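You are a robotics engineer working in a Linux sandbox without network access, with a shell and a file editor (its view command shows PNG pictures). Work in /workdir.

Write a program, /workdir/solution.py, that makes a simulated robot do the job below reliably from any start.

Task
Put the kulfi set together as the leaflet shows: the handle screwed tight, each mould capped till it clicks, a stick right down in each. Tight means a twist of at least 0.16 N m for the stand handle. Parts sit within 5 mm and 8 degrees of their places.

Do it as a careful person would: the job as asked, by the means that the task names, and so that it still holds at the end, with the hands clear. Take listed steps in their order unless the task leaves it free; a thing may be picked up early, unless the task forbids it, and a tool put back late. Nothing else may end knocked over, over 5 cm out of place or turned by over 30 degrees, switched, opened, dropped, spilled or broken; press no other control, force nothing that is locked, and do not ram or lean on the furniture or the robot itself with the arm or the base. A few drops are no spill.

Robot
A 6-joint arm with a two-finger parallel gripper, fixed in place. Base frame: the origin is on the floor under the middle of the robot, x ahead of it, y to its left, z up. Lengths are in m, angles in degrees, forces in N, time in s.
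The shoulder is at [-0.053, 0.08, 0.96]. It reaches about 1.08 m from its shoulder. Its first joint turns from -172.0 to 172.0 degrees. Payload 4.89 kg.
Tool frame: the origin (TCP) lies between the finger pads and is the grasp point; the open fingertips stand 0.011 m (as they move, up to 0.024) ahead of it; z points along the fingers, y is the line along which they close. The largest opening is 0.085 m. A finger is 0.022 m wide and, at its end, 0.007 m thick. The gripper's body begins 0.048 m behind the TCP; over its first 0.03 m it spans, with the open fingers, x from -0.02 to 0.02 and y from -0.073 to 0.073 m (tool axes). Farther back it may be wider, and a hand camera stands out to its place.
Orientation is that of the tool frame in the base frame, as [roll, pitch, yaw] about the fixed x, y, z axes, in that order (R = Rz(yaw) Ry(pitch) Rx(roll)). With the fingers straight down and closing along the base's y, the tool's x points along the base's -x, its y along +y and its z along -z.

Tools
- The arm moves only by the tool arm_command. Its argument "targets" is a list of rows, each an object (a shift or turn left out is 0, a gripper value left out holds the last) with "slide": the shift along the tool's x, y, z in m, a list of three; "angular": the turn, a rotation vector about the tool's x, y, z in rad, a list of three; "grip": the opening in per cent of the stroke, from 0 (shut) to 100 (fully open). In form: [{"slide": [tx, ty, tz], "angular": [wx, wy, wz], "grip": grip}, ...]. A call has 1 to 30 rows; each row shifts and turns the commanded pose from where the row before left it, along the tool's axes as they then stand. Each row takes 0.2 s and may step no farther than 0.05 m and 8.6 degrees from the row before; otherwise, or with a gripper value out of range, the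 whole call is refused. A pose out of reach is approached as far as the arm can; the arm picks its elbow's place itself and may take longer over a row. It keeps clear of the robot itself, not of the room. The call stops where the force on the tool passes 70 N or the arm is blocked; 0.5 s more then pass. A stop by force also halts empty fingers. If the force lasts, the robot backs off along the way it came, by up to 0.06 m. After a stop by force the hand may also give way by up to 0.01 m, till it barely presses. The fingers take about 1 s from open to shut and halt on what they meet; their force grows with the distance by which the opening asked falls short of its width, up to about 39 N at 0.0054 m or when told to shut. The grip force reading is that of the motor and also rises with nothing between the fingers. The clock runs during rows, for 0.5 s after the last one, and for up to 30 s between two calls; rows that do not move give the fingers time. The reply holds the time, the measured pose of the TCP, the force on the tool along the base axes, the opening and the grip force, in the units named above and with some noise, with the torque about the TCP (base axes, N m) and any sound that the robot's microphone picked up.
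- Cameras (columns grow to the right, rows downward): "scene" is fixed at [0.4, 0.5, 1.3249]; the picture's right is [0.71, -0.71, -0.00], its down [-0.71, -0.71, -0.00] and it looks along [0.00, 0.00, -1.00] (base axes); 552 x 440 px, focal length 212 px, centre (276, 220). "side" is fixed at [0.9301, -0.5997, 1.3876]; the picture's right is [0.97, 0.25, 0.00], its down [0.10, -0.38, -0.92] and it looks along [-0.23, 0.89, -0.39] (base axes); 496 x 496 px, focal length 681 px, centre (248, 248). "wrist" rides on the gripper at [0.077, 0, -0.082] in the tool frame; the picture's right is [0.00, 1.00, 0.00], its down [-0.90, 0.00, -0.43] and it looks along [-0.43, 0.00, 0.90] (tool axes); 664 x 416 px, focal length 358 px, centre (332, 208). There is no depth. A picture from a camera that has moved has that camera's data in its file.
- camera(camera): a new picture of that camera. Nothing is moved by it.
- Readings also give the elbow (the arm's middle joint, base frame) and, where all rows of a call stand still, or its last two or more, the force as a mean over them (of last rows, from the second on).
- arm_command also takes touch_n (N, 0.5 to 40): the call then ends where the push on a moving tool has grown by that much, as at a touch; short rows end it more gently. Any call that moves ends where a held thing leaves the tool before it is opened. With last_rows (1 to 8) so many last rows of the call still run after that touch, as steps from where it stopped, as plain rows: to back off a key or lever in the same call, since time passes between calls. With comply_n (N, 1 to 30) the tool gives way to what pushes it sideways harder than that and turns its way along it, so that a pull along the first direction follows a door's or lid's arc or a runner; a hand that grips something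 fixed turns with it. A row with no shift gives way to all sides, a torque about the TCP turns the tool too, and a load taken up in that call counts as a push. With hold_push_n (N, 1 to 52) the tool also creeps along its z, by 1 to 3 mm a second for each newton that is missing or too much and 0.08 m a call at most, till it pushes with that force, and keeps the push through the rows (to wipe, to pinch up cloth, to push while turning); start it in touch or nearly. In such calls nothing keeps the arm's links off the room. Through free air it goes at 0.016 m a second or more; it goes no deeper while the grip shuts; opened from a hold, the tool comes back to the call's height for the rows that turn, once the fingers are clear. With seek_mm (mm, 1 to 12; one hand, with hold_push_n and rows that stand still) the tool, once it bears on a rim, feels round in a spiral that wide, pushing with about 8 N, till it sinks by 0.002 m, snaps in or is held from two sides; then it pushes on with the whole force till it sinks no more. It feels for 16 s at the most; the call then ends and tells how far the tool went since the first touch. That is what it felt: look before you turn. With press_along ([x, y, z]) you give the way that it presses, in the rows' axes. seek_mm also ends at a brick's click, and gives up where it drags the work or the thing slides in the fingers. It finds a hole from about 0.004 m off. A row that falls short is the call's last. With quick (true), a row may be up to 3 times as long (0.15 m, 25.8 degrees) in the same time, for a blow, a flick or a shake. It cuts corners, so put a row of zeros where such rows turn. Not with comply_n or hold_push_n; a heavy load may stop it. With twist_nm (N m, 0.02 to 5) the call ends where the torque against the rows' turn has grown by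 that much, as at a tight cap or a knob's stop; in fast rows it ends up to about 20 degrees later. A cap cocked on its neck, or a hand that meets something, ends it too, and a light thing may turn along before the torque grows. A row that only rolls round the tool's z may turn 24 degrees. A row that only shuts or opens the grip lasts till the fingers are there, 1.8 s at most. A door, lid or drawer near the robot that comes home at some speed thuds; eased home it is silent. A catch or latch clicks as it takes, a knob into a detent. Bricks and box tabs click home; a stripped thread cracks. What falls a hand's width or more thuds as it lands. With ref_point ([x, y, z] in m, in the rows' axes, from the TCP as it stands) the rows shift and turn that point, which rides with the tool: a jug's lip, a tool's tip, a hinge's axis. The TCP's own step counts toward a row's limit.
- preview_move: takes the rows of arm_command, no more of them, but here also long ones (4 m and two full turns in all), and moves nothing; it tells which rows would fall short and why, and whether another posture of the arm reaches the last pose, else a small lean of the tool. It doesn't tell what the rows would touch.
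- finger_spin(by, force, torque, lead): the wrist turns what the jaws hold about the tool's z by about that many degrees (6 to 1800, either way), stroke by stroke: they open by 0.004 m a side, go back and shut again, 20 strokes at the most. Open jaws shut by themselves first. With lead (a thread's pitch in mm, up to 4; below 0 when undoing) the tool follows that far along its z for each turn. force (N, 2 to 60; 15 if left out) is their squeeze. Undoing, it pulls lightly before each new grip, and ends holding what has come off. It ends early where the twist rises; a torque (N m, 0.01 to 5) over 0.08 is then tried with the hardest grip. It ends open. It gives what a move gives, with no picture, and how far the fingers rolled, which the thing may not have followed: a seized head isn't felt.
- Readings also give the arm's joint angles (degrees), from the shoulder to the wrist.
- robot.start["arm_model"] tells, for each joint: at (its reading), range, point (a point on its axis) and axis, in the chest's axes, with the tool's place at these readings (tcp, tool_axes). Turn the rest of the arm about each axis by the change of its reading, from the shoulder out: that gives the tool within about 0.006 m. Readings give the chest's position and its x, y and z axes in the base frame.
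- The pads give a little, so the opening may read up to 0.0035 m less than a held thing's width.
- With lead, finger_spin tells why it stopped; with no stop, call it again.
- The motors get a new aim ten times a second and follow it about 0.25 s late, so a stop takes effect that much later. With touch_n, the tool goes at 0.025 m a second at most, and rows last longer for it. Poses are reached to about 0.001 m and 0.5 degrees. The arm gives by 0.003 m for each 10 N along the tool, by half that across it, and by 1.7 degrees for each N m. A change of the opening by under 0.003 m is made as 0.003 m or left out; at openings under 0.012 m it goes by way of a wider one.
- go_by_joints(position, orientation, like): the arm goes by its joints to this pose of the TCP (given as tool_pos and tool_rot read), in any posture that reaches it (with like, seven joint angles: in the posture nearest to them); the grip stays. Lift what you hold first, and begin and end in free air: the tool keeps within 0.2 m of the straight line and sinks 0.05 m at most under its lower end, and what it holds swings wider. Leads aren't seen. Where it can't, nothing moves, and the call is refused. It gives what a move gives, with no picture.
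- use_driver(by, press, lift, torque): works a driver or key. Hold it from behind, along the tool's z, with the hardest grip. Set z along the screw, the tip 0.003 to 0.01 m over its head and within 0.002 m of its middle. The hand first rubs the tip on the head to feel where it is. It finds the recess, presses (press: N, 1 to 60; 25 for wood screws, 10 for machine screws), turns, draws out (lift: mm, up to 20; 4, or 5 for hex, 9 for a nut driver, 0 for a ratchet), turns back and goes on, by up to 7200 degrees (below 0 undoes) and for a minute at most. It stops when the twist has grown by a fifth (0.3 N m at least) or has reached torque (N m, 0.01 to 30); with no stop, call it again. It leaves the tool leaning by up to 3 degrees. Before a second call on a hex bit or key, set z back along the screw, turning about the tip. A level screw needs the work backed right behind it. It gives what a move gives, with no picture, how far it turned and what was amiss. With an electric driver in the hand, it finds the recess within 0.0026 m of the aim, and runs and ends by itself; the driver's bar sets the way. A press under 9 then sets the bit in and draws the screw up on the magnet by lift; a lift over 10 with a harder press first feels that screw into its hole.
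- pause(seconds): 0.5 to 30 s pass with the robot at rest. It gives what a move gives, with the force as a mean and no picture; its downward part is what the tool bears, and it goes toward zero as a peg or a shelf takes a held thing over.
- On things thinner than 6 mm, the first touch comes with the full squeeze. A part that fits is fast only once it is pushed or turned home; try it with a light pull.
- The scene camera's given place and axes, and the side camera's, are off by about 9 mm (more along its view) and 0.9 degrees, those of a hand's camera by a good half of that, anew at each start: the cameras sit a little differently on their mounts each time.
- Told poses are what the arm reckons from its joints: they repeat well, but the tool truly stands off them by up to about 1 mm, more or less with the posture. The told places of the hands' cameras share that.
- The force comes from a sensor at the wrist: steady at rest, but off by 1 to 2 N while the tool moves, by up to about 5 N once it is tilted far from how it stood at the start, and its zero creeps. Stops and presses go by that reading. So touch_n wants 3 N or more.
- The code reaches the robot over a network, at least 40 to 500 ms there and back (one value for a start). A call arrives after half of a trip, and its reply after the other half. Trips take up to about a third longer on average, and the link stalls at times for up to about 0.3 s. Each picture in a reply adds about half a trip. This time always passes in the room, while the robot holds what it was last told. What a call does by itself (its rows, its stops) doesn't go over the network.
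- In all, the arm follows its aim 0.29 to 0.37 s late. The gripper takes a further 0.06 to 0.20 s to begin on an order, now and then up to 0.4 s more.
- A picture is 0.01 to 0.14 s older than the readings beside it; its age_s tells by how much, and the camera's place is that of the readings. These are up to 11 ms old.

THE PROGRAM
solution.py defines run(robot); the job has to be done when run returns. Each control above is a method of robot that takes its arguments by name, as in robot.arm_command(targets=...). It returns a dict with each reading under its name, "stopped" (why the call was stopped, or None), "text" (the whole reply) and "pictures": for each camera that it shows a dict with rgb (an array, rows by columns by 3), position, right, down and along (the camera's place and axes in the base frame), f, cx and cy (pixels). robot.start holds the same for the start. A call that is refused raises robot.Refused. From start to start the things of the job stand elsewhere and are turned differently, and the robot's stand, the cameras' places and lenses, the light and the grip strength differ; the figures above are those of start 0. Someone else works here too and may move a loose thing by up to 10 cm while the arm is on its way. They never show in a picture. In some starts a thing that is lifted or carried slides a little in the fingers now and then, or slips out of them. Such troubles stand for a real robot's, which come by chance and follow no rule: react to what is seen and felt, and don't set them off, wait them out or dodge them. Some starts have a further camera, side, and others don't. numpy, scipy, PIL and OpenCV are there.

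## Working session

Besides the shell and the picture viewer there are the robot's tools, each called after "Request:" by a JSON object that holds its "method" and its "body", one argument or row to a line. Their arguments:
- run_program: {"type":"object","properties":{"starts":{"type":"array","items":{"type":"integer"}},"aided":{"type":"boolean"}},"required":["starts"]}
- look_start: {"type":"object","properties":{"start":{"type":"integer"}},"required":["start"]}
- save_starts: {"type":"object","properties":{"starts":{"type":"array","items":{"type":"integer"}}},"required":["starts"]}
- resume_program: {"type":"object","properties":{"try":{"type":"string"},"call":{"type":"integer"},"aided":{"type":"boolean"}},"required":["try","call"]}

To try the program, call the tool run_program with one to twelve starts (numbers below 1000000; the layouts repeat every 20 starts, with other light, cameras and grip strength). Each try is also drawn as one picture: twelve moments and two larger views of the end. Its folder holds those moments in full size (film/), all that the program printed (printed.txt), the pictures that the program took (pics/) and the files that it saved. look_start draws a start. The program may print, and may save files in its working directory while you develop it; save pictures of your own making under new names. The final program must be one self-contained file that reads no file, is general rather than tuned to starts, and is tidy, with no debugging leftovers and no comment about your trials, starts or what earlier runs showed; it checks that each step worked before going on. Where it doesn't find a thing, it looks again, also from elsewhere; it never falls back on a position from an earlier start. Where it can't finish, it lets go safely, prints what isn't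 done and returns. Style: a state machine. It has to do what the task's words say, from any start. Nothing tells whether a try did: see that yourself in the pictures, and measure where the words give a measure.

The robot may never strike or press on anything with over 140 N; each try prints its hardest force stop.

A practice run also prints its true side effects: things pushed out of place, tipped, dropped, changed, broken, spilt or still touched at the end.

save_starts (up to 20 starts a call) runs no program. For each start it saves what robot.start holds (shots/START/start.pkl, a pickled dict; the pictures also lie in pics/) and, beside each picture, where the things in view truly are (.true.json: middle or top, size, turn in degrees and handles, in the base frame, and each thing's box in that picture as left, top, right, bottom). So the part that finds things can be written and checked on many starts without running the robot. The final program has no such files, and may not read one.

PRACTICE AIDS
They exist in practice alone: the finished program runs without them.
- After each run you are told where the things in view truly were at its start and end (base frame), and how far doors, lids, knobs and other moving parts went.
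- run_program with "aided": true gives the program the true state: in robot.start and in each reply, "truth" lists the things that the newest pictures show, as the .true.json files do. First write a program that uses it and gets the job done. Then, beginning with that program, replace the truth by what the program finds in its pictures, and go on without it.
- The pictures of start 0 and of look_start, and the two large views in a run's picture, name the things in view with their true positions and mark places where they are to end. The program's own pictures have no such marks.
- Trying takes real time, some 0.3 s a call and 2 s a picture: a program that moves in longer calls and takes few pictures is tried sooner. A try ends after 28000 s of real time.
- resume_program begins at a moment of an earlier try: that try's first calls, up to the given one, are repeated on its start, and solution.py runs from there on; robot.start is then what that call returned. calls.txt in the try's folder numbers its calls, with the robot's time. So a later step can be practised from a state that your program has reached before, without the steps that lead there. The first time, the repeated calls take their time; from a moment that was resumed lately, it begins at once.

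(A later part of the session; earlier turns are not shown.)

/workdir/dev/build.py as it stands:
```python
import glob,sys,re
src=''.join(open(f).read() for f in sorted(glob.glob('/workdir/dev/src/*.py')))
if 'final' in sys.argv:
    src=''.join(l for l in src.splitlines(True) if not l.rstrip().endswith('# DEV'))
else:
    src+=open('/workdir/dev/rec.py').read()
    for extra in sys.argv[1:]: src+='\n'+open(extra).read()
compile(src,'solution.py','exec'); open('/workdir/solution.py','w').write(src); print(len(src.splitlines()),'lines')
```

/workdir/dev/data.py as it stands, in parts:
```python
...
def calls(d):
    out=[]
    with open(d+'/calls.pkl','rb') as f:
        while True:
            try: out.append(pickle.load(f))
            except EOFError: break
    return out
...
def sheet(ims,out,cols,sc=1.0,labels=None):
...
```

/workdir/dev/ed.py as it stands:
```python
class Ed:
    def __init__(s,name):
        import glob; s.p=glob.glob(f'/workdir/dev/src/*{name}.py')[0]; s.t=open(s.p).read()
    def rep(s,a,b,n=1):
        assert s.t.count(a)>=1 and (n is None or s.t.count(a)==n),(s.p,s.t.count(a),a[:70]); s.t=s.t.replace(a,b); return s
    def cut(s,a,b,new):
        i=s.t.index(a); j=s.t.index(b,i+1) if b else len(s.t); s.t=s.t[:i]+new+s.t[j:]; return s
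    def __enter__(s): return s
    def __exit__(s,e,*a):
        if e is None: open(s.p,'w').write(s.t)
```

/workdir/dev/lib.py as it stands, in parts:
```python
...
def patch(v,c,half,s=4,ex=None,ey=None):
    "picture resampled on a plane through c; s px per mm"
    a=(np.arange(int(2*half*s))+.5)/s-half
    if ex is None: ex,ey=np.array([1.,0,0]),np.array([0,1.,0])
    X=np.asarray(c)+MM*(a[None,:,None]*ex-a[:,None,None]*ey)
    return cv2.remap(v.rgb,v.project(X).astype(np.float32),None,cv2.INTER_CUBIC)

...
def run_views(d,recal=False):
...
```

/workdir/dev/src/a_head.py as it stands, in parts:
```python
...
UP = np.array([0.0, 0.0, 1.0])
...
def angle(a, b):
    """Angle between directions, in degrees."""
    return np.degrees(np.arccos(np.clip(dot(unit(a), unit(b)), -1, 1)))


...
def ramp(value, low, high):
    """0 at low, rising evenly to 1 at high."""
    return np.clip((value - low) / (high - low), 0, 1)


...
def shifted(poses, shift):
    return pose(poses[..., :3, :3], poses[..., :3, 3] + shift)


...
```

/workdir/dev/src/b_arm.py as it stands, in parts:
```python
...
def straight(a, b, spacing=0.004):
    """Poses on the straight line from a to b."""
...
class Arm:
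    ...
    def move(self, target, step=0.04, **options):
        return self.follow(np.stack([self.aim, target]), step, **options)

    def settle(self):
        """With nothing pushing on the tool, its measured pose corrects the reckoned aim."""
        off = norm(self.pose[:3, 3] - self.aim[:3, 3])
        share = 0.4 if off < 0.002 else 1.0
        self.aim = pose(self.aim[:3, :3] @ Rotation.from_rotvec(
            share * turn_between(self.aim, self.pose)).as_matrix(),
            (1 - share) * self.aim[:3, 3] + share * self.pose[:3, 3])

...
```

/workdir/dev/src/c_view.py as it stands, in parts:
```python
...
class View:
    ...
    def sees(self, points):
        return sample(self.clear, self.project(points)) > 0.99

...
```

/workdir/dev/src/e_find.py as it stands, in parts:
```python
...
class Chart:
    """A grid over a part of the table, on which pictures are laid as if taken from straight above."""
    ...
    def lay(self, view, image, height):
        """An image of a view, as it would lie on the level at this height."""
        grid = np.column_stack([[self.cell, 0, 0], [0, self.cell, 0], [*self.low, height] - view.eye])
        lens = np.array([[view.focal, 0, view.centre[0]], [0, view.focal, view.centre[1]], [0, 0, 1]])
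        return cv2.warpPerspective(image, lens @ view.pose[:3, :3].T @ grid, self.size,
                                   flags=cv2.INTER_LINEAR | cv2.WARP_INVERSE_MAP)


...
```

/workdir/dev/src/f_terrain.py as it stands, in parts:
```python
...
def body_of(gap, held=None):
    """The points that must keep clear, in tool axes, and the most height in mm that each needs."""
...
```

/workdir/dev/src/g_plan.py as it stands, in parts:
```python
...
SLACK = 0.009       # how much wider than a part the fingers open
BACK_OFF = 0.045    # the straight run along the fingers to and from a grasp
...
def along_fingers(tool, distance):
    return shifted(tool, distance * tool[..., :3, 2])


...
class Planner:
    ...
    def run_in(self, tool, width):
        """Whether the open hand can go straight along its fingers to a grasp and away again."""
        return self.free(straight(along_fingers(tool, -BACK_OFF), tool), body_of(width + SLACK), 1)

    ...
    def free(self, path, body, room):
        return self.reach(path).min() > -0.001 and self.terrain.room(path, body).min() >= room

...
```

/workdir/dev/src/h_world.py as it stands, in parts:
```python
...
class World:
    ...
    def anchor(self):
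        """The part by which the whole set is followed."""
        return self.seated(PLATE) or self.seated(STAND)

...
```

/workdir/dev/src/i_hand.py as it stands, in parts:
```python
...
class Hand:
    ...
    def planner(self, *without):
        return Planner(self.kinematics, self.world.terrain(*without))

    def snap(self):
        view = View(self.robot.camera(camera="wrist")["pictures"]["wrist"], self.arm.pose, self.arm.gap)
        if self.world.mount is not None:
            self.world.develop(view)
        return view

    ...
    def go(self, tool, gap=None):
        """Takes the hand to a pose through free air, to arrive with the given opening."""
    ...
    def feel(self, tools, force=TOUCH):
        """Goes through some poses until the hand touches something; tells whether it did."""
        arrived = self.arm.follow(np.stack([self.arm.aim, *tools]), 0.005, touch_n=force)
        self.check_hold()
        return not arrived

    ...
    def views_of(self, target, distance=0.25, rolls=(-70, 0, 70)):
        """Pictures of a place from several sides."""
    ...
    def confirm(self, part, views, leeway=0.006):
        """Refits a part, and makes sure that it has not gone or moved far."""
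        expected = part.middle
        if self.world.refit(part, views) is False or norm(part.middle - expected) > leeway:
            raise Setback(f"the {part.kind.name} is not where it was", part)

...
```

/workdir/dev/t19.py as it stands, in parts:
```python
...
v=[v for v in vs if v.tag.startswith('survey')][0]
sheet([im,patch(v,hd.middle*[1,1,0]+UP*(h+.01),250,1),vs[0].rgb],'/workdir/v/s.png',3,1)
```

```bash
cd /workdir/dev; export OMP_NUM_THREADS=1 OPENBLAS_NUM_THREADS=1; python - <<'E'
from ed import Ed
with Ed('plan') as e:
    e.cut("    def run_in(","    def set_down_pose",'''    def way_out(self, tool, gap):
        """The shift that takes the open hand clear of a grasp, along its fingers or up; or None."""
        for shift in (-BACK_OFF * tool[:3, 2], BACK_OFF * UP):
            if self.free(straight(shifted(tool, shift), tool), body_of(gap), 1):
                return shift
        return None

''')
    e.rep("# the straight run along the fingers to and from a grasp","# the straight run to and from a grasp")
with Ed('hand') as e:
    e.cut("    def withdraw(","    def views_of",'''    def way_out(self, part, tool, gap):
        shift = self.planner(part).way_out(tool, gap)
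        return -BACK_OFF * tool[:3, 2] if shift is None else shift

    def withdraw(self, part):
        """Takes the open fingers away from a part."""
        self.arm.move(shifted(self.arm.aim, self.way_out(part, self.arm.aim, self.arm.gap)), 0.02)
        self.arm.settle()

''')
    e.rep('''        self.go(along_fingers(part.pose @ tool, -BACK_OFF), gap)
        self.confirm(part, [self.snap()])
        grasp = part.pose @ tool
        self.feel([along_fingers(grasp, 0.01 - BACK_OFF), grasp], 4)''','''        out = self.way_out(part, part.pose @ tool, gap)
        self.go(shifted(part.pose @ tool, out), gap)
        self.confirm(part, [self.snap()])
        grasp = part.pose @ tool
        self.feel([shifted(grasp, 0.8 * out), grasp], 4)''')
    e.rep("self.withdraw()","self.withdraw(part)",None)
with Ed('job') as e:
    e.rep('''        hand.withdraw()
        hand.confirm(world.anchor, hand.views_of(world.anchor.middle, 0.18''','''        hand.withdraw(top)
        hand.confirm(world.anchor, hand.views_of(world.anchor.middle, 0.18''')
    e.rep("        hand.withdraw()\n","        hand.withdraw(handle)\n")
    e.rep("self.hand.withdraw()","self.hand.withdraw(part)")
    e.rep('''            if all(planner.run_in(place @ way.tool, way.grip.width) for place in (part.pose, way.end)):''',
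'''            if all(planner.way_out(place @ way.tool, way.grip.width + SLACK) is not None
                   for place in (part.pose, way.end)):''')
E
python t13.py 'range(100,110)' > /tmp/a.txt & python t13.py 'range(110,120)' > /tmp/b.txt; wait; cat /tmp/a.txt /tmp/b.txt; python build.py
```

```text
100 r0.84 | handle c3.4  w10 p70 t18>70 s0.00 | mould c8.9 STAGE84 w42 p105 t21>21 s0.00 | mould c2.6  w42 p35 t49>35 s0.00 13s
101 r0.82 | handle c10.3 STAGE88 w28 p105 t16>17 s0.21 | handle c2.7  w10 p50 t38>50 s0.00 | mould c4.1  w42 p70 t14>70 s0.00 26s
102 r0.89 | handle c2.5  w28 p50 t33>50 s0.10 | mould c4.6  w42 p10 t10>10 s0.00 | cap c15.2 STAGE89 w49 p120 t42>31 s0.00 | cap c5.9  w16 p25 t65>25 s0.00 10s
103 r0.79 | handle c3.5  w28 p75 t10>75 s0.11 | mould c3.0  w42 p60 t24>60 s0.00 9s
104 r0.68 | mould c2.9  w42 p55 t29>55 s0.00 7s
105 r0.81 | handle c6.8  w28 p85 t12>85 s0.21 8s
106 r0.78 | handle c3.5  w10 p75 t14>75 s0.10 | mould c3.8  w42 p70 t14>70 s0.00 10s
107 r0.71 | handle c3.7  w28 p80 t8>80 s0.00 | mould c3.6  w42 p70 t14>70 s0.00 7s
108 r0.91 | handle c13.1 STAGE88 w28 p110 t23>22 s0.10 | handle c2.7  w10 p50 t38>50 s0.00 | mould c4.1  w42 p10 t10>10 s0.00 25s
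109 r0.71 | handle c2.8  w10 p45 t43>45 s0.00 8s
110 r0.74 | handle c3.4  w10 p70 t13>70 s0.10 12s
111 r0.74 | handle c4.6  w10 p70 t29>70 s0.41 | mould c4.8  w42 p75 t11>75 s0.10 11s
112 r0.82 | handle c8.5 STAGE88 w28 p105 t17>17 s0.00 | handle c2.7  w10 p50 t38>50 s0.00 | mould c2.9  w42 p55 t29>55 s0.00 | mould c2.6  w42 p35 t49>35 s0.00 31s
113 r0.74 | handle c14.0 STAGE88 w10 p105 t29>17 s0.41 | handle c2.7  w10 p45 t43>45 s0.00 27s
114 r0.72 | handle c9.4  w10 p85 t24>85 s0.41 29s
115 r0.80 | handle c3.4  w28 p70 t24>70 s0.00 | mould c10.7 STAGE84 w42 p115 t31>31 s0.00 | mould c2.9  w42 p55 t29>55 s0.00 12s
116 r0.86 | handle c9.3 STAGE88 w22 p95 t6>7 s0.00 | handle c2.7  w28 p45 t43>45 s0.00 | mould c4.1  w42 p10 t10>10 s0.00 27s
117 r0.80 | handle c2.7  w10 p50 t33>50 s0.10 | mould c8.9 STAGE84 w42 p95 t11>11 s0.00 | mould c2.6  w42 p35 t49>35 s0.00 13s
118 r0.78 | handle c7.6  w10 p75 t22>75 s0.31 | mould c6.1  w42 p85 t1>85 s0.00 29s
119 r0.71 | handle c3.7  w10 p75 t7>75 s0.00 11s
1864 lines
```

Request:
{"method": "run_program", "body": {
  "starts": [128,125,133,140],
  "aided": true
}}

```text
start 128: the program ran to its end; ended at 483 s after 186 calls; force stops 0; side effects: none; picture: runs/013_start128/film.png
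truly, at the start (base frame, m): kulfi stand middle [0.51, 0.789, 0.796], turned -23.0 degrees; mould plate middle [0.095, 0.976, 0.782], turned 148.0 degrees; kulfi mould middle [0.651, 0.444, 0.805], turned -50.0 degrees; bamboo stick middle [0.246, 0.824, 0.83], turned -36.0 degrees; kulfi mould middle [0.706, 0.49, 0.805], turned -50.0 degrees; bamboo stick middle [0.27, 0.857, 0.83], turned -36.0 degrees; kulfi mould middle [0.773, 0.517, 0.805], turned 0.0 degrees; bamboo stick middle [0.293, 0.889, 0.83], turned -36.0 degrees; kulfi mould middle [0.683, 0.36, 0.805], turned -111.0 degrees; bamboo stick middle [0.277, 0.802, 0.83], turned -36.0 degrees; kulfi mould middle [0.756, 0.419, 0.805], turned -71.0 degrees; bamboo stick middle [0.301, 0.834, 0.83], turned -36.0 degrees; kulfi mould middle [0.819, 0.469, 0.805], turned 34.0 degrees; bamboo stick middle [0.324, 0.867, 0.83], turned -36.0 degrees; stand handle middle [0.307, 0.942, 0.781], turned -151.0 degrees; mould cap middle [0.556, 0.559, 0.779], turned -50.0 degrees
truly, at the end (base frame, m): kulfi stand middle [0.489, 0.751, 0.796], turned -25.0 degrees; mould plate middle [0.489, 0.751, 0.811], turned 95.0 degrees; kulfi mould middle [0.651, 0.444, 0.805], turned -50.0 degrees; bamboo stick middle [0.246, 0.824, 0.83], turned -36.0 degrees; kulfi mould middle [0.706, 0.49, 0.805], turned -50.0 degrees; bamboo stick middle [0.27, 0.857, 0.83], turned -36.0 degrees; kulfi mould middle [0.773, 0.517, 0.805], turned 0.0 degrees; bamboo stick middle [0.293, 0.889, 0.83], turned -36.0 degrees; kulfi mould middle [0.683, 0.36, 0.805], turned -111.0 degrees; bamboo stick middle [0.277, 0.802, 0.83], turned -36.0 degrees; kulfi mould middle [0.756, 0.419, 0.805], turned -71.0 degrees; bamboo stick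 middle [0.301, 0.834, 0.83], turned -36.0 degrees; kulfi mould middle [0.819, 0.469, 0.805], turned 34.0 degrees; bamboo stick middle [0.324, 0.867, 0.83], turned -36.0 degrees; stand handle middle [0.309, 0.937, 0.781], turned -68.0 degrees; mould cap middle [0.556, 0.559, 0.779], turned -50.0 degrees
handle: no grip on the handle was found
handle: no grip on the handle was found
handle: no grip on the handle was found
handle: no grip on the handle was found
handle: no grip on the handle was found
handle: no grip on the handle was found
handle: no grip on the handle was found
handle: no grip on the handle was found
Not done: handle, tighten, mould, cap, stick

start 125: the program ran to its end; ended at 888 s after 435 calls; force stops 0; side effects: none; picture: runs/013_start125/film.png
truly, at the start (base frame, m): kulfi stand middle [0.392, 0.742, 0.796], turned -34.0 degrees; mould plate middle [-0.023, 0.965, 0.781], turned 120.0 degrees; kulfi mould middle [0.537, 0.37, 0.805], turned -162.0 degrees; bamboo stick middle [0.099, 0.779, 0.83], turned -45.0 degrees; kulfi mould middle [0.58, 0.474, 0.805], turned -40.0 degrees; bamboo stick middle [0.127, 0.808, 0.83], turned -45.0 degrees; kulfi mould middle [0.626, 0.529, 0.805], turned -40.0 degrees; bamboo stick middle [0.156, 0.836, 0.83], turned -45.0 degrees; kulfi mould middle [0.612, 0.348, 0.805], turned 56.0 degrees; bamboo stick middle [0.126, 0.752, 0.83], turned -45.0 degrees; kulfi mould middle [0.636, 0.427, 0.805], turned -40.0 degrees; bamboo stick middle [0.154, 0.781, 0.83], turned -45.0 degrees; kulfi mould middle [0.67, 0.486, 0.805], turned 45.0 degrees; bamboo stick middle [0.183, 0.809, 0.83], turned -45.0 degrees; stand handle middle [0.209, 0.943, 0.778], turned -33.0 degrees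; mould cap middle [0.377, 0.506, 0.777], turned 61.0 degrees
truly, at the end (base frame, m): kulfi stand middle [0.392, 0.742, 0.796], turned -34.0 degrees; mould plate middle [0.392, 0.741, 0.811], turned 87.0 degrees; kulfi mould middle [0.332, 0.71, 0.804], turned -116.0 degrees; bamboo stick middle [0.387, 0.675, 0.833], turned -67.0 degrees; kulfi mould middle [0.45, 0.77, 0.804], turned -56.0 degrees; bamboo stick middle [0.332, 0.709, 0.833], turned -67.0 degrees; kulfi mould middle [0.395, 0.806, 0.804], turned 92.0 degrees; bamboo stick middle [0.336, 0.776, 0.833], turned -87.0 degrees; kulfi mould middle [0.387, 0.675, 0.804], turned 88.0 degrees; bamboo stick middle [0.446, 0.705, 0.833], turned -130.0 degrees; kulfi mould middle [0.446, 0.705, 0.804], turned 36.0 degrees; bamboo stick middle [0.449, 0.769, 0.833], turned -53.0 degrees; kulfi mould middle [0.336, 0.777, 0.804], turned 24.0 degrees; bamboo stick middle [0.395, 0.805, 0.833], turned -59.0 degrees; stand handle middle [0.392, 0.742, 0.87], turned -90.0 degrees; mould cap middle [0.336, 0.777, 0.845], turned 153.0 degrees
cap: the cap is not where it was
The kulfi set is put together.

start 133: the program ran to its end; ended at 447 s after 153 calls; force stops 0; side effects: none; picture: runs/013_start133/film.png
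truly, at the start (base frame, m): kulfi stand middle [0.407, 0.657, 0.796], turned -142.0 degrees; mould plate middle [0.031, 0.909, 0.782], turned -135.0 degrees; kulfi mould middle [0.555, 0.362, 0.805], turned -45.0 degrees; bamboo stick middle [0.151, 0.735, 0.83], turned -49.0 degrees; kulfi mould middle [0.606, 0.412, 0.805], turned -45.0 degrees; bamboo stick middle [0.181, 0.761, 0.83], turned -49.0 degrees; kulfi mould middle [0.66, 0.478, 0.805], turned 80.0 degrees; bamboo stick middle [0.211, 0.787, 0.83], turned -49.0 degrees; kulfi mould middle [0.59, 0.285, 0.805], turned -158.0 degrees; bamboo stick middle [0.175, 0.706, 0.83], turned -49.0 degrees; kulfi mould middle [0.658, 0.36, 0.805], turned -45.0 degrees; bamboo stick middle [0.206, 0.732, 0.83], turned -49.0 degrees; kulfi mould middle [0.698, 0.422, 0.805], turned -139.0 degrees; bamboo stick middle [0.236, 0.759, 0.83], turned -49.0 degrees; stand handle middle [0.251, 0.803, 0.781], turned -51.0 degrees; mould cap middle [0.433, 0.436, 0.779], turned 133.0 degrees
truly, at the end (base frame, m): kulfi stand middle [0.407, 0.657, 0.796], turned -142.0 degrees; mould plate middle [0.407, 0.657, 0.811], turned 158.0 degrees; kulfi mould middle [0.555, 0.362, 0.805], turned -45.0 degrees; bamboo stick middle [0.151, 0.735, 0.83], turned -49.0 degrees; kulfi mould middle [0.606, 0.412, 0.805], turned -45.0 degrees; bamboo stick middle [0.181, 0.761, 0.83], turned -49.0 degrees; kulfi mould middle [0.66, 0.478, 0.805], turned 80.0 degrees; bamboo stick middle [0.211, 0.787, 0.83], turned -49.0 degrees; kulfi mould middle [0.59, 0.285, 0.805], turned -158.0 degrees; bamboo stick middle [0.175, 0.706, 0.83], turned -49.0 degrees; kulfi mould middle [0.658, 0.36, 0.805], turned -45.0 degrees; bamboo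 stick middle [0.206, 0.732, 0.83], turned -49.0 degrees; kulfi mould middle [0.698, 0.422, 0.805], turned -139.0 degrees; bamboo stick middle [0.236, 0.759, 0.83], turned -49.0 degrees; stand handle middle [0.247, 0.8, 0.781], turned -133.0 degrees; mould cap middle [0.433, 0.436, 0.779], turned 133.0 degrees
handle: no grip on the handle was found
handle: no grip on the handle was found
handle: no grip on the handle was found
handle: no grip on the handle was found
handle: no grip on the handle was found
handle: no grip on the handle was found
handle: no grip on the handle was found
handle: no grip on the handle was found
Not done: handle, tighten, mould, cap, stick

start 140: the program ran to its end; ended at 913 s after 509 calls; force stops 0; side effects: none; picture: runs/013_start140/film.png
truly, at the start (base frame, m): kulfi stand middle [0.581, 0.657, 0.796], turned 31.0 degrees; mould plate middle [0.219, 0.871, 0.784], turned 56.0 degrees; kulfi mould middle [0.706, 0.271, 0.805], turned -44.0 degrees; bamboo stick middle [0.305, 0.684, 0.83], turned -46.0 degrees; kulfi mould middle [0.755, 0.323, 0.805], turned -44.0 degrees; bamboo stick middle [0.334, 0.712, 0.83], turned -46.0 degrees; kulfi mould middle [0.824, 0.371, 0.805], turned -160.0 degrees; bamboo stick middle [0.363, 0.74, 0.83], turned -46.0 degrees; kulfi mould middle [0.759, 0.22, 0.805], turned -44.0 degrees; bamboo stick middle [0.332, 0.657, 0.83], turned -46.0 degrees; kulfi mould middle [0.816, 0.249, 0.805], turned 42.0 degrees; bamboo stick middle [0.36, 0.685, 0.83], turned -46.0 degrees; kulfi mould middle [0.935, 0.359, 0.776], turned 139.0 degrees; bamboo stick middle [0.389, 0.713, 0.83], turned -46.0 degrees; stand handle middle [0.403, 0.8, 0.781], turned 5.0 degrees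; mould cap middle [0.599, 0.374, 0.779], turned -44.0 degrees
truly, at the end (base frame, m): kulfi stand middle [0.581, 0.658, 0.796], turned 31.0 degrees; mould plate middle [0.581, 0.659, 0.811], turned -30.0 degrees; kulfi mould middle [0.638, 0.624, 0.804], turned 59.0 degrees; bamboo stick middle [0.523, 0.625, 0.833], turned -63.0 degrees; kulfi mould middle [0.638, 0.692, 0.804], turned -54.0 degrees; bamboo stick middle [0.581, 0.592, 0.833], turned -65.0 degrees; kulfi mould middle [0.58, 0.724, 0.804], turned -121.0 degrees; bamboo stick middle [0.637, 0.624, 0.834], turned -82.0 degrees; kulfi mould middle [0.581, 0.592, 0.804], turned -18.0 degrees; bamboo stick middle [0.521, 0.691, 0.833], turned -134.0 degrees; kulfi mould middle [0.522, 0.691, 0.804], turned 67.0 degrees; bamboo stick middle [0.638, 0.692, 0.833], turned 11.0 degrees; kulfi mould middle [0.524, 0.625, 0.804], turned 177.0 degrees; bamboo stick middle [0.581, 0.724, 0.833], turned -57.0 degrees; stand handle middle [0.581, 0.658, 0.87], turned -16.0 degrees; mould cap middle [0.638, 0.624, 0.845], turned -62.0 degrees
handle: the handle did not go down into its place
stick: the stick is not where it was
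The kulfi set is put together.
```

```bash
cd /workdir/dev; python brief.py 013 | cut -c1-330 | awk '/RECOVER \[handle/ && ++n>4 {next} {print}'
```

```text
== 013_start125
0 SURVEY h0.7602 [stand 1:23] pl3/7 [plate 1:20] [handle 1:10@82] [mould 6:23,22,22,22,21,18] [cap 6:23,20,20,20,19,19] [stick 6:16,14,13,13,11,9]
45 PLATE pl65 c2.3 s0 w32 p25 t18>25 pl71 pl64 H63 st55 L-0.3 pl71
68 HANDLE ha45/2 c5.5 s0 w28 p70 t32>70 ha42 R4 ha46 H43 ? L-0.0 ha53
89 TIGHTEN ha59 ha56 pl70 ha56/3 <sunk 0.0052508728322194775 True>
102 MOULD c1.3 s2 w42 p5 t5>5 mo82 mo80 H74 pl63 L0.2 mo70
118 MOULD c1.2 s1 w42 p5 t5>5 mo82 mo78 H76 pl58 L0.5 mo77
134 MOULD c0.8 s3 w42 p5 t5>5 mo81 mo74 H77 pl69 L0.1 mo81
151 MOULD c0.8 s0 w42 p5 t5>5 mo80 mo78 H75 pl63 L-0.2 mo79
167 MOULD c0.8 s4 w42 p5 t5>5 mo81 mo78 H72 pl59 L0.4 mo76
182 MOULD c1.9 s5 w42 p0 t0>0 mo76 mo74 H74 pl61 L0.6 mo74
197 CAP c1.0 s2 w16 p5 t7>5 ca67 ca63 H63 mo69 L1.8 snap17 ca54
216 CAP c0.8 s1 w16 p0 t3>0 ca67 ca58 H59/2mm mo71 L1.2 snap18 ca59
235 CAP ca70 c0.9 s3 w16 p0 t15>0 ca69 ca59 H59 mo76 L1.3 snap17 ca62
261 CAP c0.8 s0 w16 p0 t2>0 ca6/4 <SETBACK the cap is not where it was>
265 RECOVER ca17/3 ca20/3 [cap 1:22]
273 CAP c1.0 s0 w16 p5 t5>5 ca69 ca60 H55 mo75 L1.1 snap24 ca62
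292 CAP c0.8 s4 w16 p0 t1>0 ca70 ca59 H58 mo71 L1.0 snap29 ca58/2
312 CAP c0.8 s5 w16 p0 t2>0 ca69 ca58 H53 mo70 L1.3 snap26 ca62
331 STICK c1.2 s2 w7 p10 t10>10 st51 st52 H71 ca55 L0.5 st62
347 STICK c1.2 s1 w7 p10 t10>10 st56 st58 H68 ca57 L0.1 st61
362 STICK c0.8 s3 w7 p5 t5>5 st52 st54 H70 ca56 L-0.0 st61
377 STICK c0.8 s0 w7 p0 t0>0 st43 st52 H71 ca56 L-0.2 st63
393 STICK c0.8 s4 w7 p0 t0>0 st53 st54 H66 ca55 L-0.4 st63
410 STICK c0.8 s5 w7 p0 t0>0 st52 st54 H68 ca59 L0.1 st62
426 CHECK st72/2
== 013_start128
0 SURVEY h0.7611 [stand 1:30] pl5/2 [plate 1:31] [handle 1:25@88] [mould 6:29,29,26,26,25,25] [cap 6:20,19,18,17,17,14] [stick 6:21,20,20,17,16,15]
46 DRAW_IN st67 st66 st66/4
64 PLATE pl73 c2.3 s0 w32 p25 t20>25 pl77 pl72 H70 st59 L-0.3 pl74
87 HANDLE ha58/4 <SETBACK no grip on the handle was found>
93 RECOVER [handle 1:27@87]
101 HANDLE ha58 <SETBACK no grip on the handle was found>
106 RECOVER [handle 1:27@87]
114 HANDLE ha60 <SETBACK no grip on the handle was found>
119 RECOVER [handle 1:25@87]
127 HANDLE ha60 <SETBACK no grip on the handle was found>
132 RECOVER [handle 1:25@88]
140 HANDLE ha59 <SETBACK no grip on the handle was found>
153 HANDLE ha60 <SETBACK no grip on the handle was found>
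166 HANDLE ha60 <SETBACK no grip on the handle was found>
179 HANDLE ha59 <SETBACK no grip on the handle was found>
== 013_start133
0 SURVEY h0.7597 [stand 1:24] pl4 [plate 1:28] [handle 1:20@88] [mould 6:30,28,28,28,27,26] [cap 6:23,22,22,20,20,19] [stick 6:21,21,19,18,14,13]
46 PLATE pl68 c1.5 s0 w32 p15 t6>15 pl72 pl70 H68 st62 L-0.1 pl68
69 HANDLE ha52/5 <SETBACK no grip on the handle was found>
74 RECOVER ha17 [handle 1:18@88]
81 HANDLE ha51 <SETBACK no grip on the handle was found>
86 RECOVER ha13/2 [handle 1:19@88]
92 HANDLE ha51 <SETBACK no grip on the handle was found>
96 RECOVER ha14/3 [handle 1:18@88]
103 HANDLE ha52 <SETBACK no grip on the handle was found>
107 RECOVER ha15 [handle 1:18@88]
114 HANDLE ha52 <SETBACK no grip on the handle was found>
118 RECOVER ha15 [handle 1:18@88]
125 HANDLE ha52 <SETBACK no grip on the handle was found>
129 RECOVER ha19/3 [handle 1:19@88]
136 HANDLE ha52 <SETBACK no grip on the handle was found>
140 RECOVER ha17 [handle 1:19@88]
147 HANDLE ha52 <SETBACK no grip on the handle was found>
== 013_start140
0 SURVEY h0.7589 [stand 1:28] pl5/2 [plate 1:31] [handle 1:17@88] [mould 6:29,29,28,27,26,12@84] [cap 6:19,19,18,18,17,16] [stick 6:24,23,22,17,17,13,0]
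46 PLATE pl72 c1.3 s0 w32 p10 t2>10 pl73 pl71 H66 st53 L-0.3 pl71
67 HANDLE ha45/5 c3.4 s0 w10 p70 t18>70 ha54 ha50 H60 pl74 L7.5 L7.1 L8.2 L7.7 L8.1 L7.7 L7.7 <SETBACK the handle did not go down into its place>
104 RECOVER H57 L-0.7 ha41 st40 st21 [stick 1:23,8,2,1]
121 HANDLE ha47 c2.8 s0 w28 p50 t38>50 ha44 ha52 H55 pl71 L1.3 ha60
142 TIGHTEN ha61 ha59 pl73 ha58/3 <sunk 0.005251588054888678 True>
155 MOULD mo62 c8.8 sN w42 p110 t25>26 mo69 mo70 H55 L-0.7
176 MOULD mo55 c2.6 s5 w42 p35 t49>35 mo49 mo51 H79 pl70 L0.1 mo79
196 MOULD c1.9 s3 w42 p5 t5>5 mo83 mo79 H81 pl65 L0.3 mo80
211 MOULD c2.5 s2 w42 p10 t10>10 mo85 mo77 H82 pl61 L0.6 mo82
227 MOULD c0.9 s1 w42 p5 t5>5 mo83 mo77 H77 pl67 L0.5 mo83
243 MOULD c1.9 s4 w42 p0 t0>0 mo79 mo70 H82 pl68 L0.3 mo83
259 MOULD c1.9 s0 w42 p0 t0>0 mo77 mo71 H82 pl63 L0.3 mo83
276 CAP c1.3 s2 w16 p5 t6>5 ca73 ca67 H66 mo79 L1.0 snap18 ca61
296 CAP c0.9 s3 w16 p5 t5>5 ca71 ca63 H67 mo78 L1.2 snap24 ca61
316 CAP c0.8 s1 w16 p0 t1>0 ca75 ca64 H61 mo79 L1.2 snap25 ca62
336 CAP c0.8 s4 w16 p0 t2>0 ca73 ca65 H54 mo78 L1.1 snap20 ca65/2
355 CAP c0.8 s0 w16 p0 t2>0 ca73 ca66 H67 mo81 L0.8 snap20 ca68
374 CAP c0.8 s5 w16 p0 t3>0 ca72 ca59 H63 mo79 L1.0 snap20 ca70
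392 STICK c3.6 s2 w7 p15 t15>15 st56 st52 H78 ca59 L-0.3 st62
409 STICK c1.4 s3 w7 p15 t15>15 st9 <SETBACK the stick is not where it was>
412 RECOVER st11/2 st16/2 st10 [stick 1:26]
421 STICK c1.2 s3 w7 p20 t20>20 st54 st53 H74 ca61 L0.5 st63
437 STICK c0.8 s1 w7 p5 t4>5 st64 st65 H76 ca63 L-1.6 st70
453 STICK c0.8 s4 w7 p0 t0>0 st52 st56 H72 ca62 L0.4 st71
469 STICK c0.8 s0 w7 p0 t0>0 st63 st62 H76 ca64 L-0.1 st67
484 STICK c0.8 s5 w7 p0 t0>0 st59 st62 H71 ca62 L-0.6 st66
499 CHECK
```

```bash
cd /workdir/dev; export OMP_NUM_THREADS=1 OPENBLAS_NUM_THREADS=1; cat > t22.py <<'E'
from lib import *
ims=[]
for d in ('013_start133','013_start128','013_start140','013_start125'):
    V,h,C=run_views(d); last=None; out=[]
    for n,(name,kw,r,tag) in enumerate(C):
        if 'time' in r: t=r['time']
        for x in r.get('truth') or []:
            if x['name']=='stand handle' and n<110:
                c=np.round(x['centre'],3).tolist()
                if c!=last: out.append((n,round(t),c))
                last=c
                if n<75: cc=np.array(x['centre'])
    print(d,out[:9])
    vs=sorted([v for v in V.values() if v.n<100 and v.sees(cc[None])[0] and v.n>45],key=lambda v:angle(v.eye-cc,UP))
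    ims+=[patch(v,cc*[1,1,0]+UP*(h+.012),110,2) for v in vs[:2]]
sheet(ims,'/workdir/v/s.png',4,1)
E
python t22.py
```

```text
013_start133 [(0, 0, [0.251, 0.803, 0.781]), (59, 123, [0.249, 0.801, 0.781]), (60, 125, [0.247, 0.8, 0.781])]
013_start128 [(0, 0, [0.307, 0.942, 0.781]), (77, 159, [0.309, 0.938, 0.781]), (78, 161, [0.309, 0.937, 0.781])]
013_start140 [(0, 0, [0.403, 0.8, 0.781]), (58, 109, [0.402, 0.808, 0.781]), (59, 110, [0.403, 0.806, 0.781]), (79, 141, [0.403, 0.806, 0.78]), (80, 142, [0.403, 0.806, 0.801]), (81, 144, [0.403, 0.806, 0.881]), (82, 149, [0.58, 0.657, 0.903]), (84, 150, [0.582, 0.658, 0.889]), (85, 152, [0.582, 0.658, 0.883])]
013_start125 [(0, 0, [0.209, 0.943, 0.778]), (81, 152, [0.209, 0.943, 0.798]), (82, 154, [0.209, 0.943, 0.924]), (83, 158, [0.392, 0.742, 0.904]), (85, 160, [0.391, 0.742, 0.89]), (86, 162, [0.392, 0.742, 0.875]), (95, 229, [0.392, 0.742, 0.873]), (96, 293, [0.392, 0.742, 0.87])]
```

View /workdir/v/s.png

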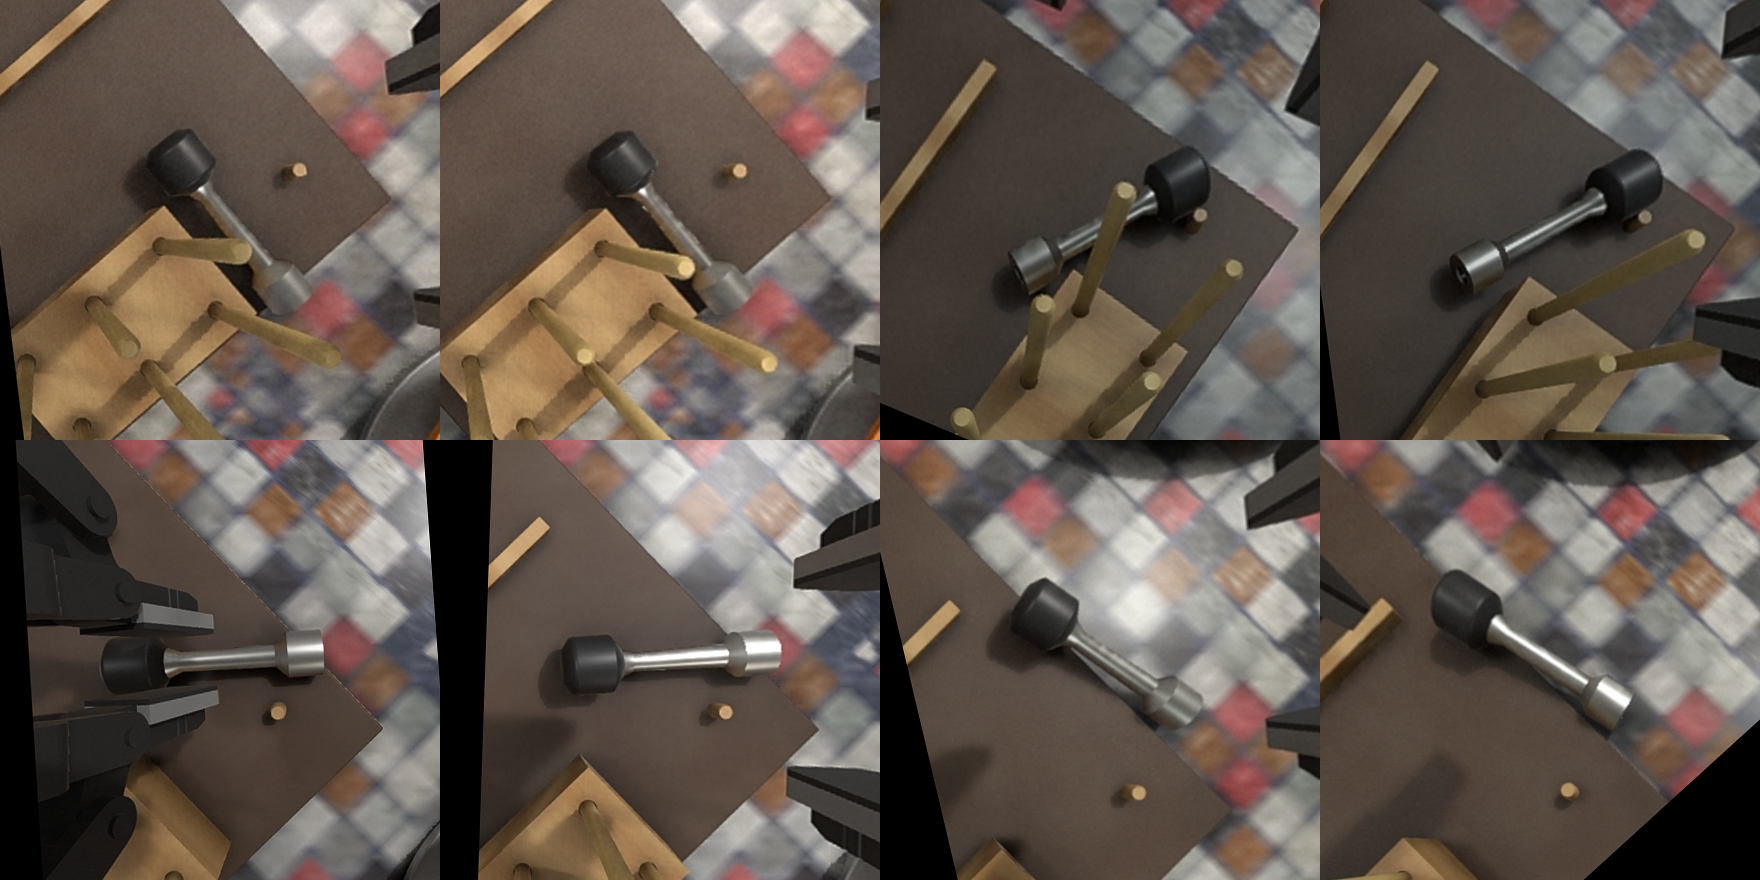

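```bash
cd /workdir/dev; export OMP_NUM_THREADS=1 OPENBLAS_NUM_THREADS=1; cat > tr.py <<'E'
"truth of named things over a call range: tr.py run a b name[,name]"
from lib import *
d=glob.glob(f'/workdir/runs/{sys.argv[1]}*')[0]; C=calls(d); a,b=int(sys.argv[2]),int(sys.argv[3]); names=sys.argv[4].split(',')
for n in range(a,b+1):
    name,kw,r,tag=C[n]
    T=[(t['name'].split()[-1],t['centre'],{k:v for k,v in t.items() if k in sys.argv[5:]}) for t in r.get('truth') or [] if any(t['name'].endswith(x) for x in names)]
    print(n,name[:3],r.get('tool_pos',''),r.get('wrist_force',''),r.get('finger_gap',''),*[f"{x} {c} {o or ''}" for x,c,o in T])
E
python tr.py 013_start140 80 103 handle,stand; python - <<'E'
from lib import *
C=calls('/workdir/runs/013_start140'); print([t for t in C[84][2]['truth'] if 'handle' in t['name']])
V,h,C=run_views('013_start140'); ns=[n for n in V if 75<n<142]; print(ns)
E
grep -A3 -E '^(83|107|108|109|135|136) ' ../runs/013_start140/log.txt | cut -c1-200 | grep '#'
```

```text
80 arm [0.4099, 0.8073, 0.8164] [0.3, -0.3, -1.3] 0.0108 stand [0.581, 0.657, 0.796]  handle [0.403, 0.806, 0.801] 
81 arm [0.4098, 0.8068, 0.8959] [0.1, 0.1, -1.1] 0.0108 stand [0.581, 0.657, 0.796]  handle [0.403, 0.806, 0.881] 
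82 arm [0.5686, 0.6463, 0.8964] [1.6, 0.4, -2.0] 0.0108 stand [0.581, 0.657, 0.796]  handle [0.58, 0.657, 0.903] 
83 cam    stand [0.581, 0.657, 0.796]  handle [0.58, 0.657, 0.903] 
84 arm [0.5701, 0.6466, 0.8822] [2.0, -0.5, -1.6] 0.0108 stand [0.581, 0.657, 0.796]  handle [0.582, 0.658, 0.889] 
85 arm [0.5707, 0.6474, 0.8756] [2.9, -0.4, 0.3] 0.0105 stand [0.582, 0.658, 0.796]  handle [0.582, 0.658, 0.883] 
86 arm [0.5703, 0.647, 0.8781] [2.1, 0.2, -2.3] 0.0105 stand [0.582, 0.658, 0.796]  handle [0.582, 0.658, 0.885] 
87 arm [0.5691, 0.6453, 0.8804] [1.7, 0.0, -1.9] 0.0105 stand [0.582, 0.658, 0.796]  handle [0.581, 0.656, 0.887] 
88 arm [0.5688, 0.6451, 0.8752] [2.3, 0.2, -2.2] 0.0105 stand [0.582, 0.658, 0.796]  handle [0.579, 0.654, 0.882] 
89 arm [0.5688, 0.645, 0.8784] [2.0, -0.3, -2.4] 0.0105 stand [0.582, 0.658, 0.796]  handle [0.579, 0.655, 0.885] 
90 arm [0.5706, 0.6476, 0.8815] [1.8, -0.8, -2.3] 0.0105 stand [0.582, 0.658, 0.796]  handle [0.581, 0.657, 0.888] 
91 arm [0.5708, 0.6476, 0.8763] [2.9, 0.6, 0.5] 0.0105 stand [0.582, 0.658, 0.796]  handle [0.581, 0.657, 0.883] 
92 arm [0.5707, 0.6475, 0.8791] [2.3, -0.2, -2.2] 0.0105 stand [0.582, 0.658, 0.796]  handle [0.581, 0.657, 0.886] 
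93 arm [0.5695, 0.6473, 0.8821] [2.2, -0.6, -2.0] 0.0105 stand [0.582, 0.658, 0.796]  handle [0.58, 0.657, 0.889] 
94 arm [0.5698, 0.648, 0.8758] [1.1, -0.3, -1.0] 0.0105 stand [0.581, 0.658, 0.796]  handle [0.581, 0.658, 0.883] 
95 arm [0.5697, 0.6472, 0.8774] [1.6, 0.1, -1.8] 0.0105 stand [0.581, 0.658, 0.796]  handle [0.581, 0.658, 0.884] 
96 arm [0.5708, 0.6454, 0.8793] [1.9, 0.0, -2.1] 0.0105 stand [0.581, 0.658, 0.796]  handle [0.582, 0.656, 0.886] 
97 arm [0.5709, 0.6452, 0.8762] [2.2, 0.3, 0.3] 0.0105 stand [0.581, 0.658, 0.796]  handle [0.582, 0.656, 0.883] 
98 arm [0.5707, 0.6454, 0.879] [1.9, -0.3, -1.8] 0.0105 stand [0.581, 0.658, 0.796]  handle [0.582, 0.656, 0.886] 
99 arm [0.5684, 0.6446, 0.8812] [2.2, -0.1, -2.6] 0.0105 stand [0.581, 0.658, 0.796]  handle [0.579, 0.655, 0.888] 
100 arm [0.5682, 0.6447, 0.8758] [1.8, -0.1, 0.6] 0.0105 stand [0.581, 0.658, 0.796]  handle [0.58, 0.655, 0.883] 
101 arm [0.5682, 0.6446, 0.8786] [1.9, -0.2, -2.1] 0.0105 stand [0.581, 0.658, 0.796]  handle [0.58, 0.655, 0.886] 
102 arm [0.5721, 0.6485, 0.881] [2.3, -0.3, -2.6] 0.0105 stand [0.581, 0.658, 0.796]  handle [0.583, 0.659, 0.888] 
103 arm [0.5721, 0.6484, 0.8758] [2.4, 0.3, -0.2] 0.0105 stand [0.581, 0.658, 0.796]  handle [0.583, 0.659, 0.883] 
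[{'name': 'stand handle', 'centre': [0.582, 0.658, 0.889], 'size': [0.028, 0.028, 0.1], 'yaw': -111.0, 'tilt': 2, 'foot_top_z': [0.839, 0.94]}]
[76, 78, 83, 109, 116, 118, 121, 124, 126, 130, 132, 137]
   # held handle 0.5967185349363257 0.5619889704090546 [-0.082  0.022 -0.494] [-0.572  0.427  0.191]
   # refit plate 0 1 0.7430365260542047 [0.688 0.678 0.465] [0.002 0.001 0.004]
   # held handle 0.5668540810682581 0.5665844377538753 [ 0.395 -0.642 -0.095] [-0.295  0.266  0.083]
   # held handle 0.5533250655593028 0.5525526494243929 [ 0.808 -0.211 -0.817] [ 0.259  0.191 -0.198]
   # refit plate 0 1 0.70982138998251 [-0.773  0.46   0.196] [-0.051  0.029 -0.056]
```

```bash
cd /workdir; cat > solution.py <<'E'
import numpy as np
from scipy.spatial.transform import Rotation
def show(r):
    print(r['time'],r['tool_pos'],r['wrist_force'],r['finger_gap'],r['stopped'],[(t['centre'],t.get('tilt')) for t in r.get('truth',[]) if 'handle' in t['name'] or 'stand' in t['name']])
    print([k for k in r if k not in ('time','tool_pos','tool_rot','wrist_force','moment','finger_gap','grasp_force','joint angles','elbow','chest position','chest axes','text','pictures','truth')], r['text'][-400:])
def run(robot):
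    r=robot.start; R=Rotation.from_euler('xyz',r['tool_rot'],degrees=True).as_matrix(); down=(R.T@[0,0,-1]).tolist()
    print(r['tool_pos'])
    show(robot.arm_command(targets=[{'grip':0}]*3,hold_push_n=10,seek_mm=4,press_along=down))
    show(robot.arm_command(targets=[{'grip':0}]*2))
E
sed -n 86,92p runs/013_start140/calls.txt | cut -c1-150
```

```text
86 152.8 s arm_command
87 153.9 s arm_command
88 155.3 s arm_command
89 156.4 s arm_command
90 157.5 s arm_command
91 158.8 s arm_command
92 159.9 s arm_command
```

Request:
{"method": "resume_program", "body": {
  "try": "013_start140",
  "call": 86,
  "aided": true
}}

```text
start 140: the program ran to its end; ended at 172 s after 2 calls; force stops 0; side effects: kulfi handle is still touched; picture: runs/014_start140/film.png
truly, at the start (base frame, m): kulfi stand middle [0.581, 0.657, 0.796], turned 31.0 degrees; mould plate middle [0.219, 0.871, 0.784], turned 56.0 degrees; kulfi mould middle [0.706, 0.271, 0.805], turned -44.0 degrees; bamboo stick middle [0.305, 0.684, 0.83], turned -46.0 degrees; kulfi mould middle [0.755, 0.323, 0.805], turned -44.0 degrees; bamboo stick middle [0.334, 0.712, 0.83], turned -46.0 degrees; kulfi mould middle [0.824, 0.371, 0.805], turned -160.0 degrees; bamboo stick middle [0.363, 0.74, 0.83], turned -46.0 degrees; kulfi mould middle [0.759, 0.22, 0.805], turned -44.0 degrees; bamboo stick middle [0.332, 0.657, 0.83], turned -46.0 degrees; kulfi mould middle [0.816, 0.249, 0.805], turned 42.0 degrees; bamboo stick middle [0.36, 0.685, 0.83], turned -46.0 degrees; kulfi mould middle [0.935, 0.359, 0.776], turned 139.0 degrees; bamboo stick middle [0.389, 0.713, 0.83], turned -46.0 degrees; stand handle middle [0.403, 0.8, 0.781], turned 5.0 degrees; mould cap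 middle [0.599, 0.374, 0.779], turned -44.0 degrees
truly, at the end (base frame, m): kulfi stand middle [0.586, 0.66, 0.796], turned 31.0 degrees; mould plate middle [0.586, 0.66, 0.811], turned -30.0 degrees; kulfi mould middle [0.706, 0.271, 0.805], turned -44.0 degrees; bamboo stick middle [0.305, 0.684, 0.83], turned -46.0 degrees; kulfi mould middle [0.755, 0.323, 0.805], turned -44.0 degrees; bamboo stick middle [0.334, 0.712, 0.83], turned -46.0 degrees; kulfi mould middle [0.824, 0.371, 0.805], turned -160.0 degrees; bamboo stick middle [0.363, 0.74, 0.83], turned -46.0 degrees; kulfi mould middle [0.759, 0.22, 0.805], turned -44.0 degrees; bamboo stick middle [0.332, 0.657, 0.83], turned -46.0 degrees; kulfi mould middle [0.816, 0.249, 0.805], turned 42.0 degrees; bamboo stick middle [0.36, 0.685, 0.83], turned -46.0 degrees; kulfi mould middle [0.935, 0.359, 0.776], turned 139.0 degrees; bamboo stick middle [0.389, 0.713, 0.83], turned -46.0 degrees; stand handle middle [0.586, 0.66, 0.875], turned -110.0 degrees; mould cap middle [0.599, 0.374, 0.779], turned -44.0 degrees
[0.5702, 0.6469, 0.8783]
170.7 [0.5751, 0.6492, 0.8674] [-6.2, 7.3, 6.4] 0.0105 None [([0.586, 0.66, 0.796], 0), ([0.586, 0.66, 0.875], 0)]
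['stopped', 'mean force', "joints allow a turn about the tool's z of", 'the tool went since the first touch'] 77, -0.9, 5.68]
moment: [0.11, 0.05, 0.29]
finger_gap: 0.0105
grasp_force: 35.8
joint angles: [42.1, 57.9, 0.0, 92.0, 221.9, 89.4, 0.4]
elbow: [0.3219, 0.2461, 1.1859]
joints allow a turn about the tool's z of: [170.0, -170.0]
the tool went since the first touch: [0.0052, 0.0022, -0.0007]
chest position: [-0.0005, 0.0001, 0.96]
chest axes: [[1.0, 0.0, 0.0003], [0.0, 1.0, 0.0], [-0.0003, 0.0, 1.0]]
171.9 [0.5751, 0.6492, 0.8674] [-5.8, 7.8, 6.3] 0.0105 None [([0.586, 0.66, 0.796], 0), ([0.586, 0.66, 0.875], 0)]
['stopped', 'mean force', "joints allow a turn about the tool's z of"] .1, 72.0, -139.3]
wrist_force: [-5.8, 7.8, 6.3]
mean force: [-5.83, 7.62, 6.23]
moment: [0.1, 0.01, 0.33]
finger_gap: 0.0105
grasp_force: 36.1
joint angles: [42.1, 57.9, 0.0, 92.0, 221.9, 89.4, 0.4]
elbow: [0.3219, 0.2461, 1.1859]
joints allow a turn about the tool's z of: [170.0, -170.0]
chest position: [-0.0005, 0.0001, 0.96]
chest axes: [[1.0, 0.0, 0.0003], [0.0, 1.0, 0.0], [-0.0003, 0.0, 1.0]]
```

```bash
cd /workdir/dev; export OMP_NUM_THREADS=1 OPENBLAS_NUM_THREADS=1; cat > t23.py <<'E'
from lib import *
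ims=[]
def wood(colour):
    hue, saturation, value = cv2.split(cv2.cvtColor(colour, cv2.COLOR_RGB2HSV))
    return ramp(abs(hue-33),14,10)*ramp(saturation,.2,.28)*ramp(saturation,.66,.58)*ramp(value,.7,.9)
for d in ('013_start133','013_start128','013_start140','013_start125','012','011'):
    V,h,C=run_views(d); vs=list(V.values())[:18]
    cc=np.array([t['centre'] for t in C[0][2]['truth'] if 'handle' in t['name']][0])
    ch=Chart(cc[:2]-[.2,.15],(150,150)); 
    for lev in (0.02,):
        a=0;n=0.1;rgb=0
        for v in vs:
            c=ch.lay(v,v.clear,h+lev); a=a+c*ch.lay(v,wood(v.colour),h+lev); n=n+c; rgb=rgb+c[...,None]*ch.lay(v,v.colour,h+lev)
        ims+=[cv2.resize(np.uint8(np.clip(x,0,1)*255)[::-1],None,fx=3,fy=3,interpolation=0) for x in (rgb/n[...,None]*.55,np.dstack([a/n,a/n,np.maximum(a/n,0)*(a/n<.5)]))]
sheet(ims,'/workdir/v/s.png',4,1)
E
python t23.py
```

```text
(no output)
```

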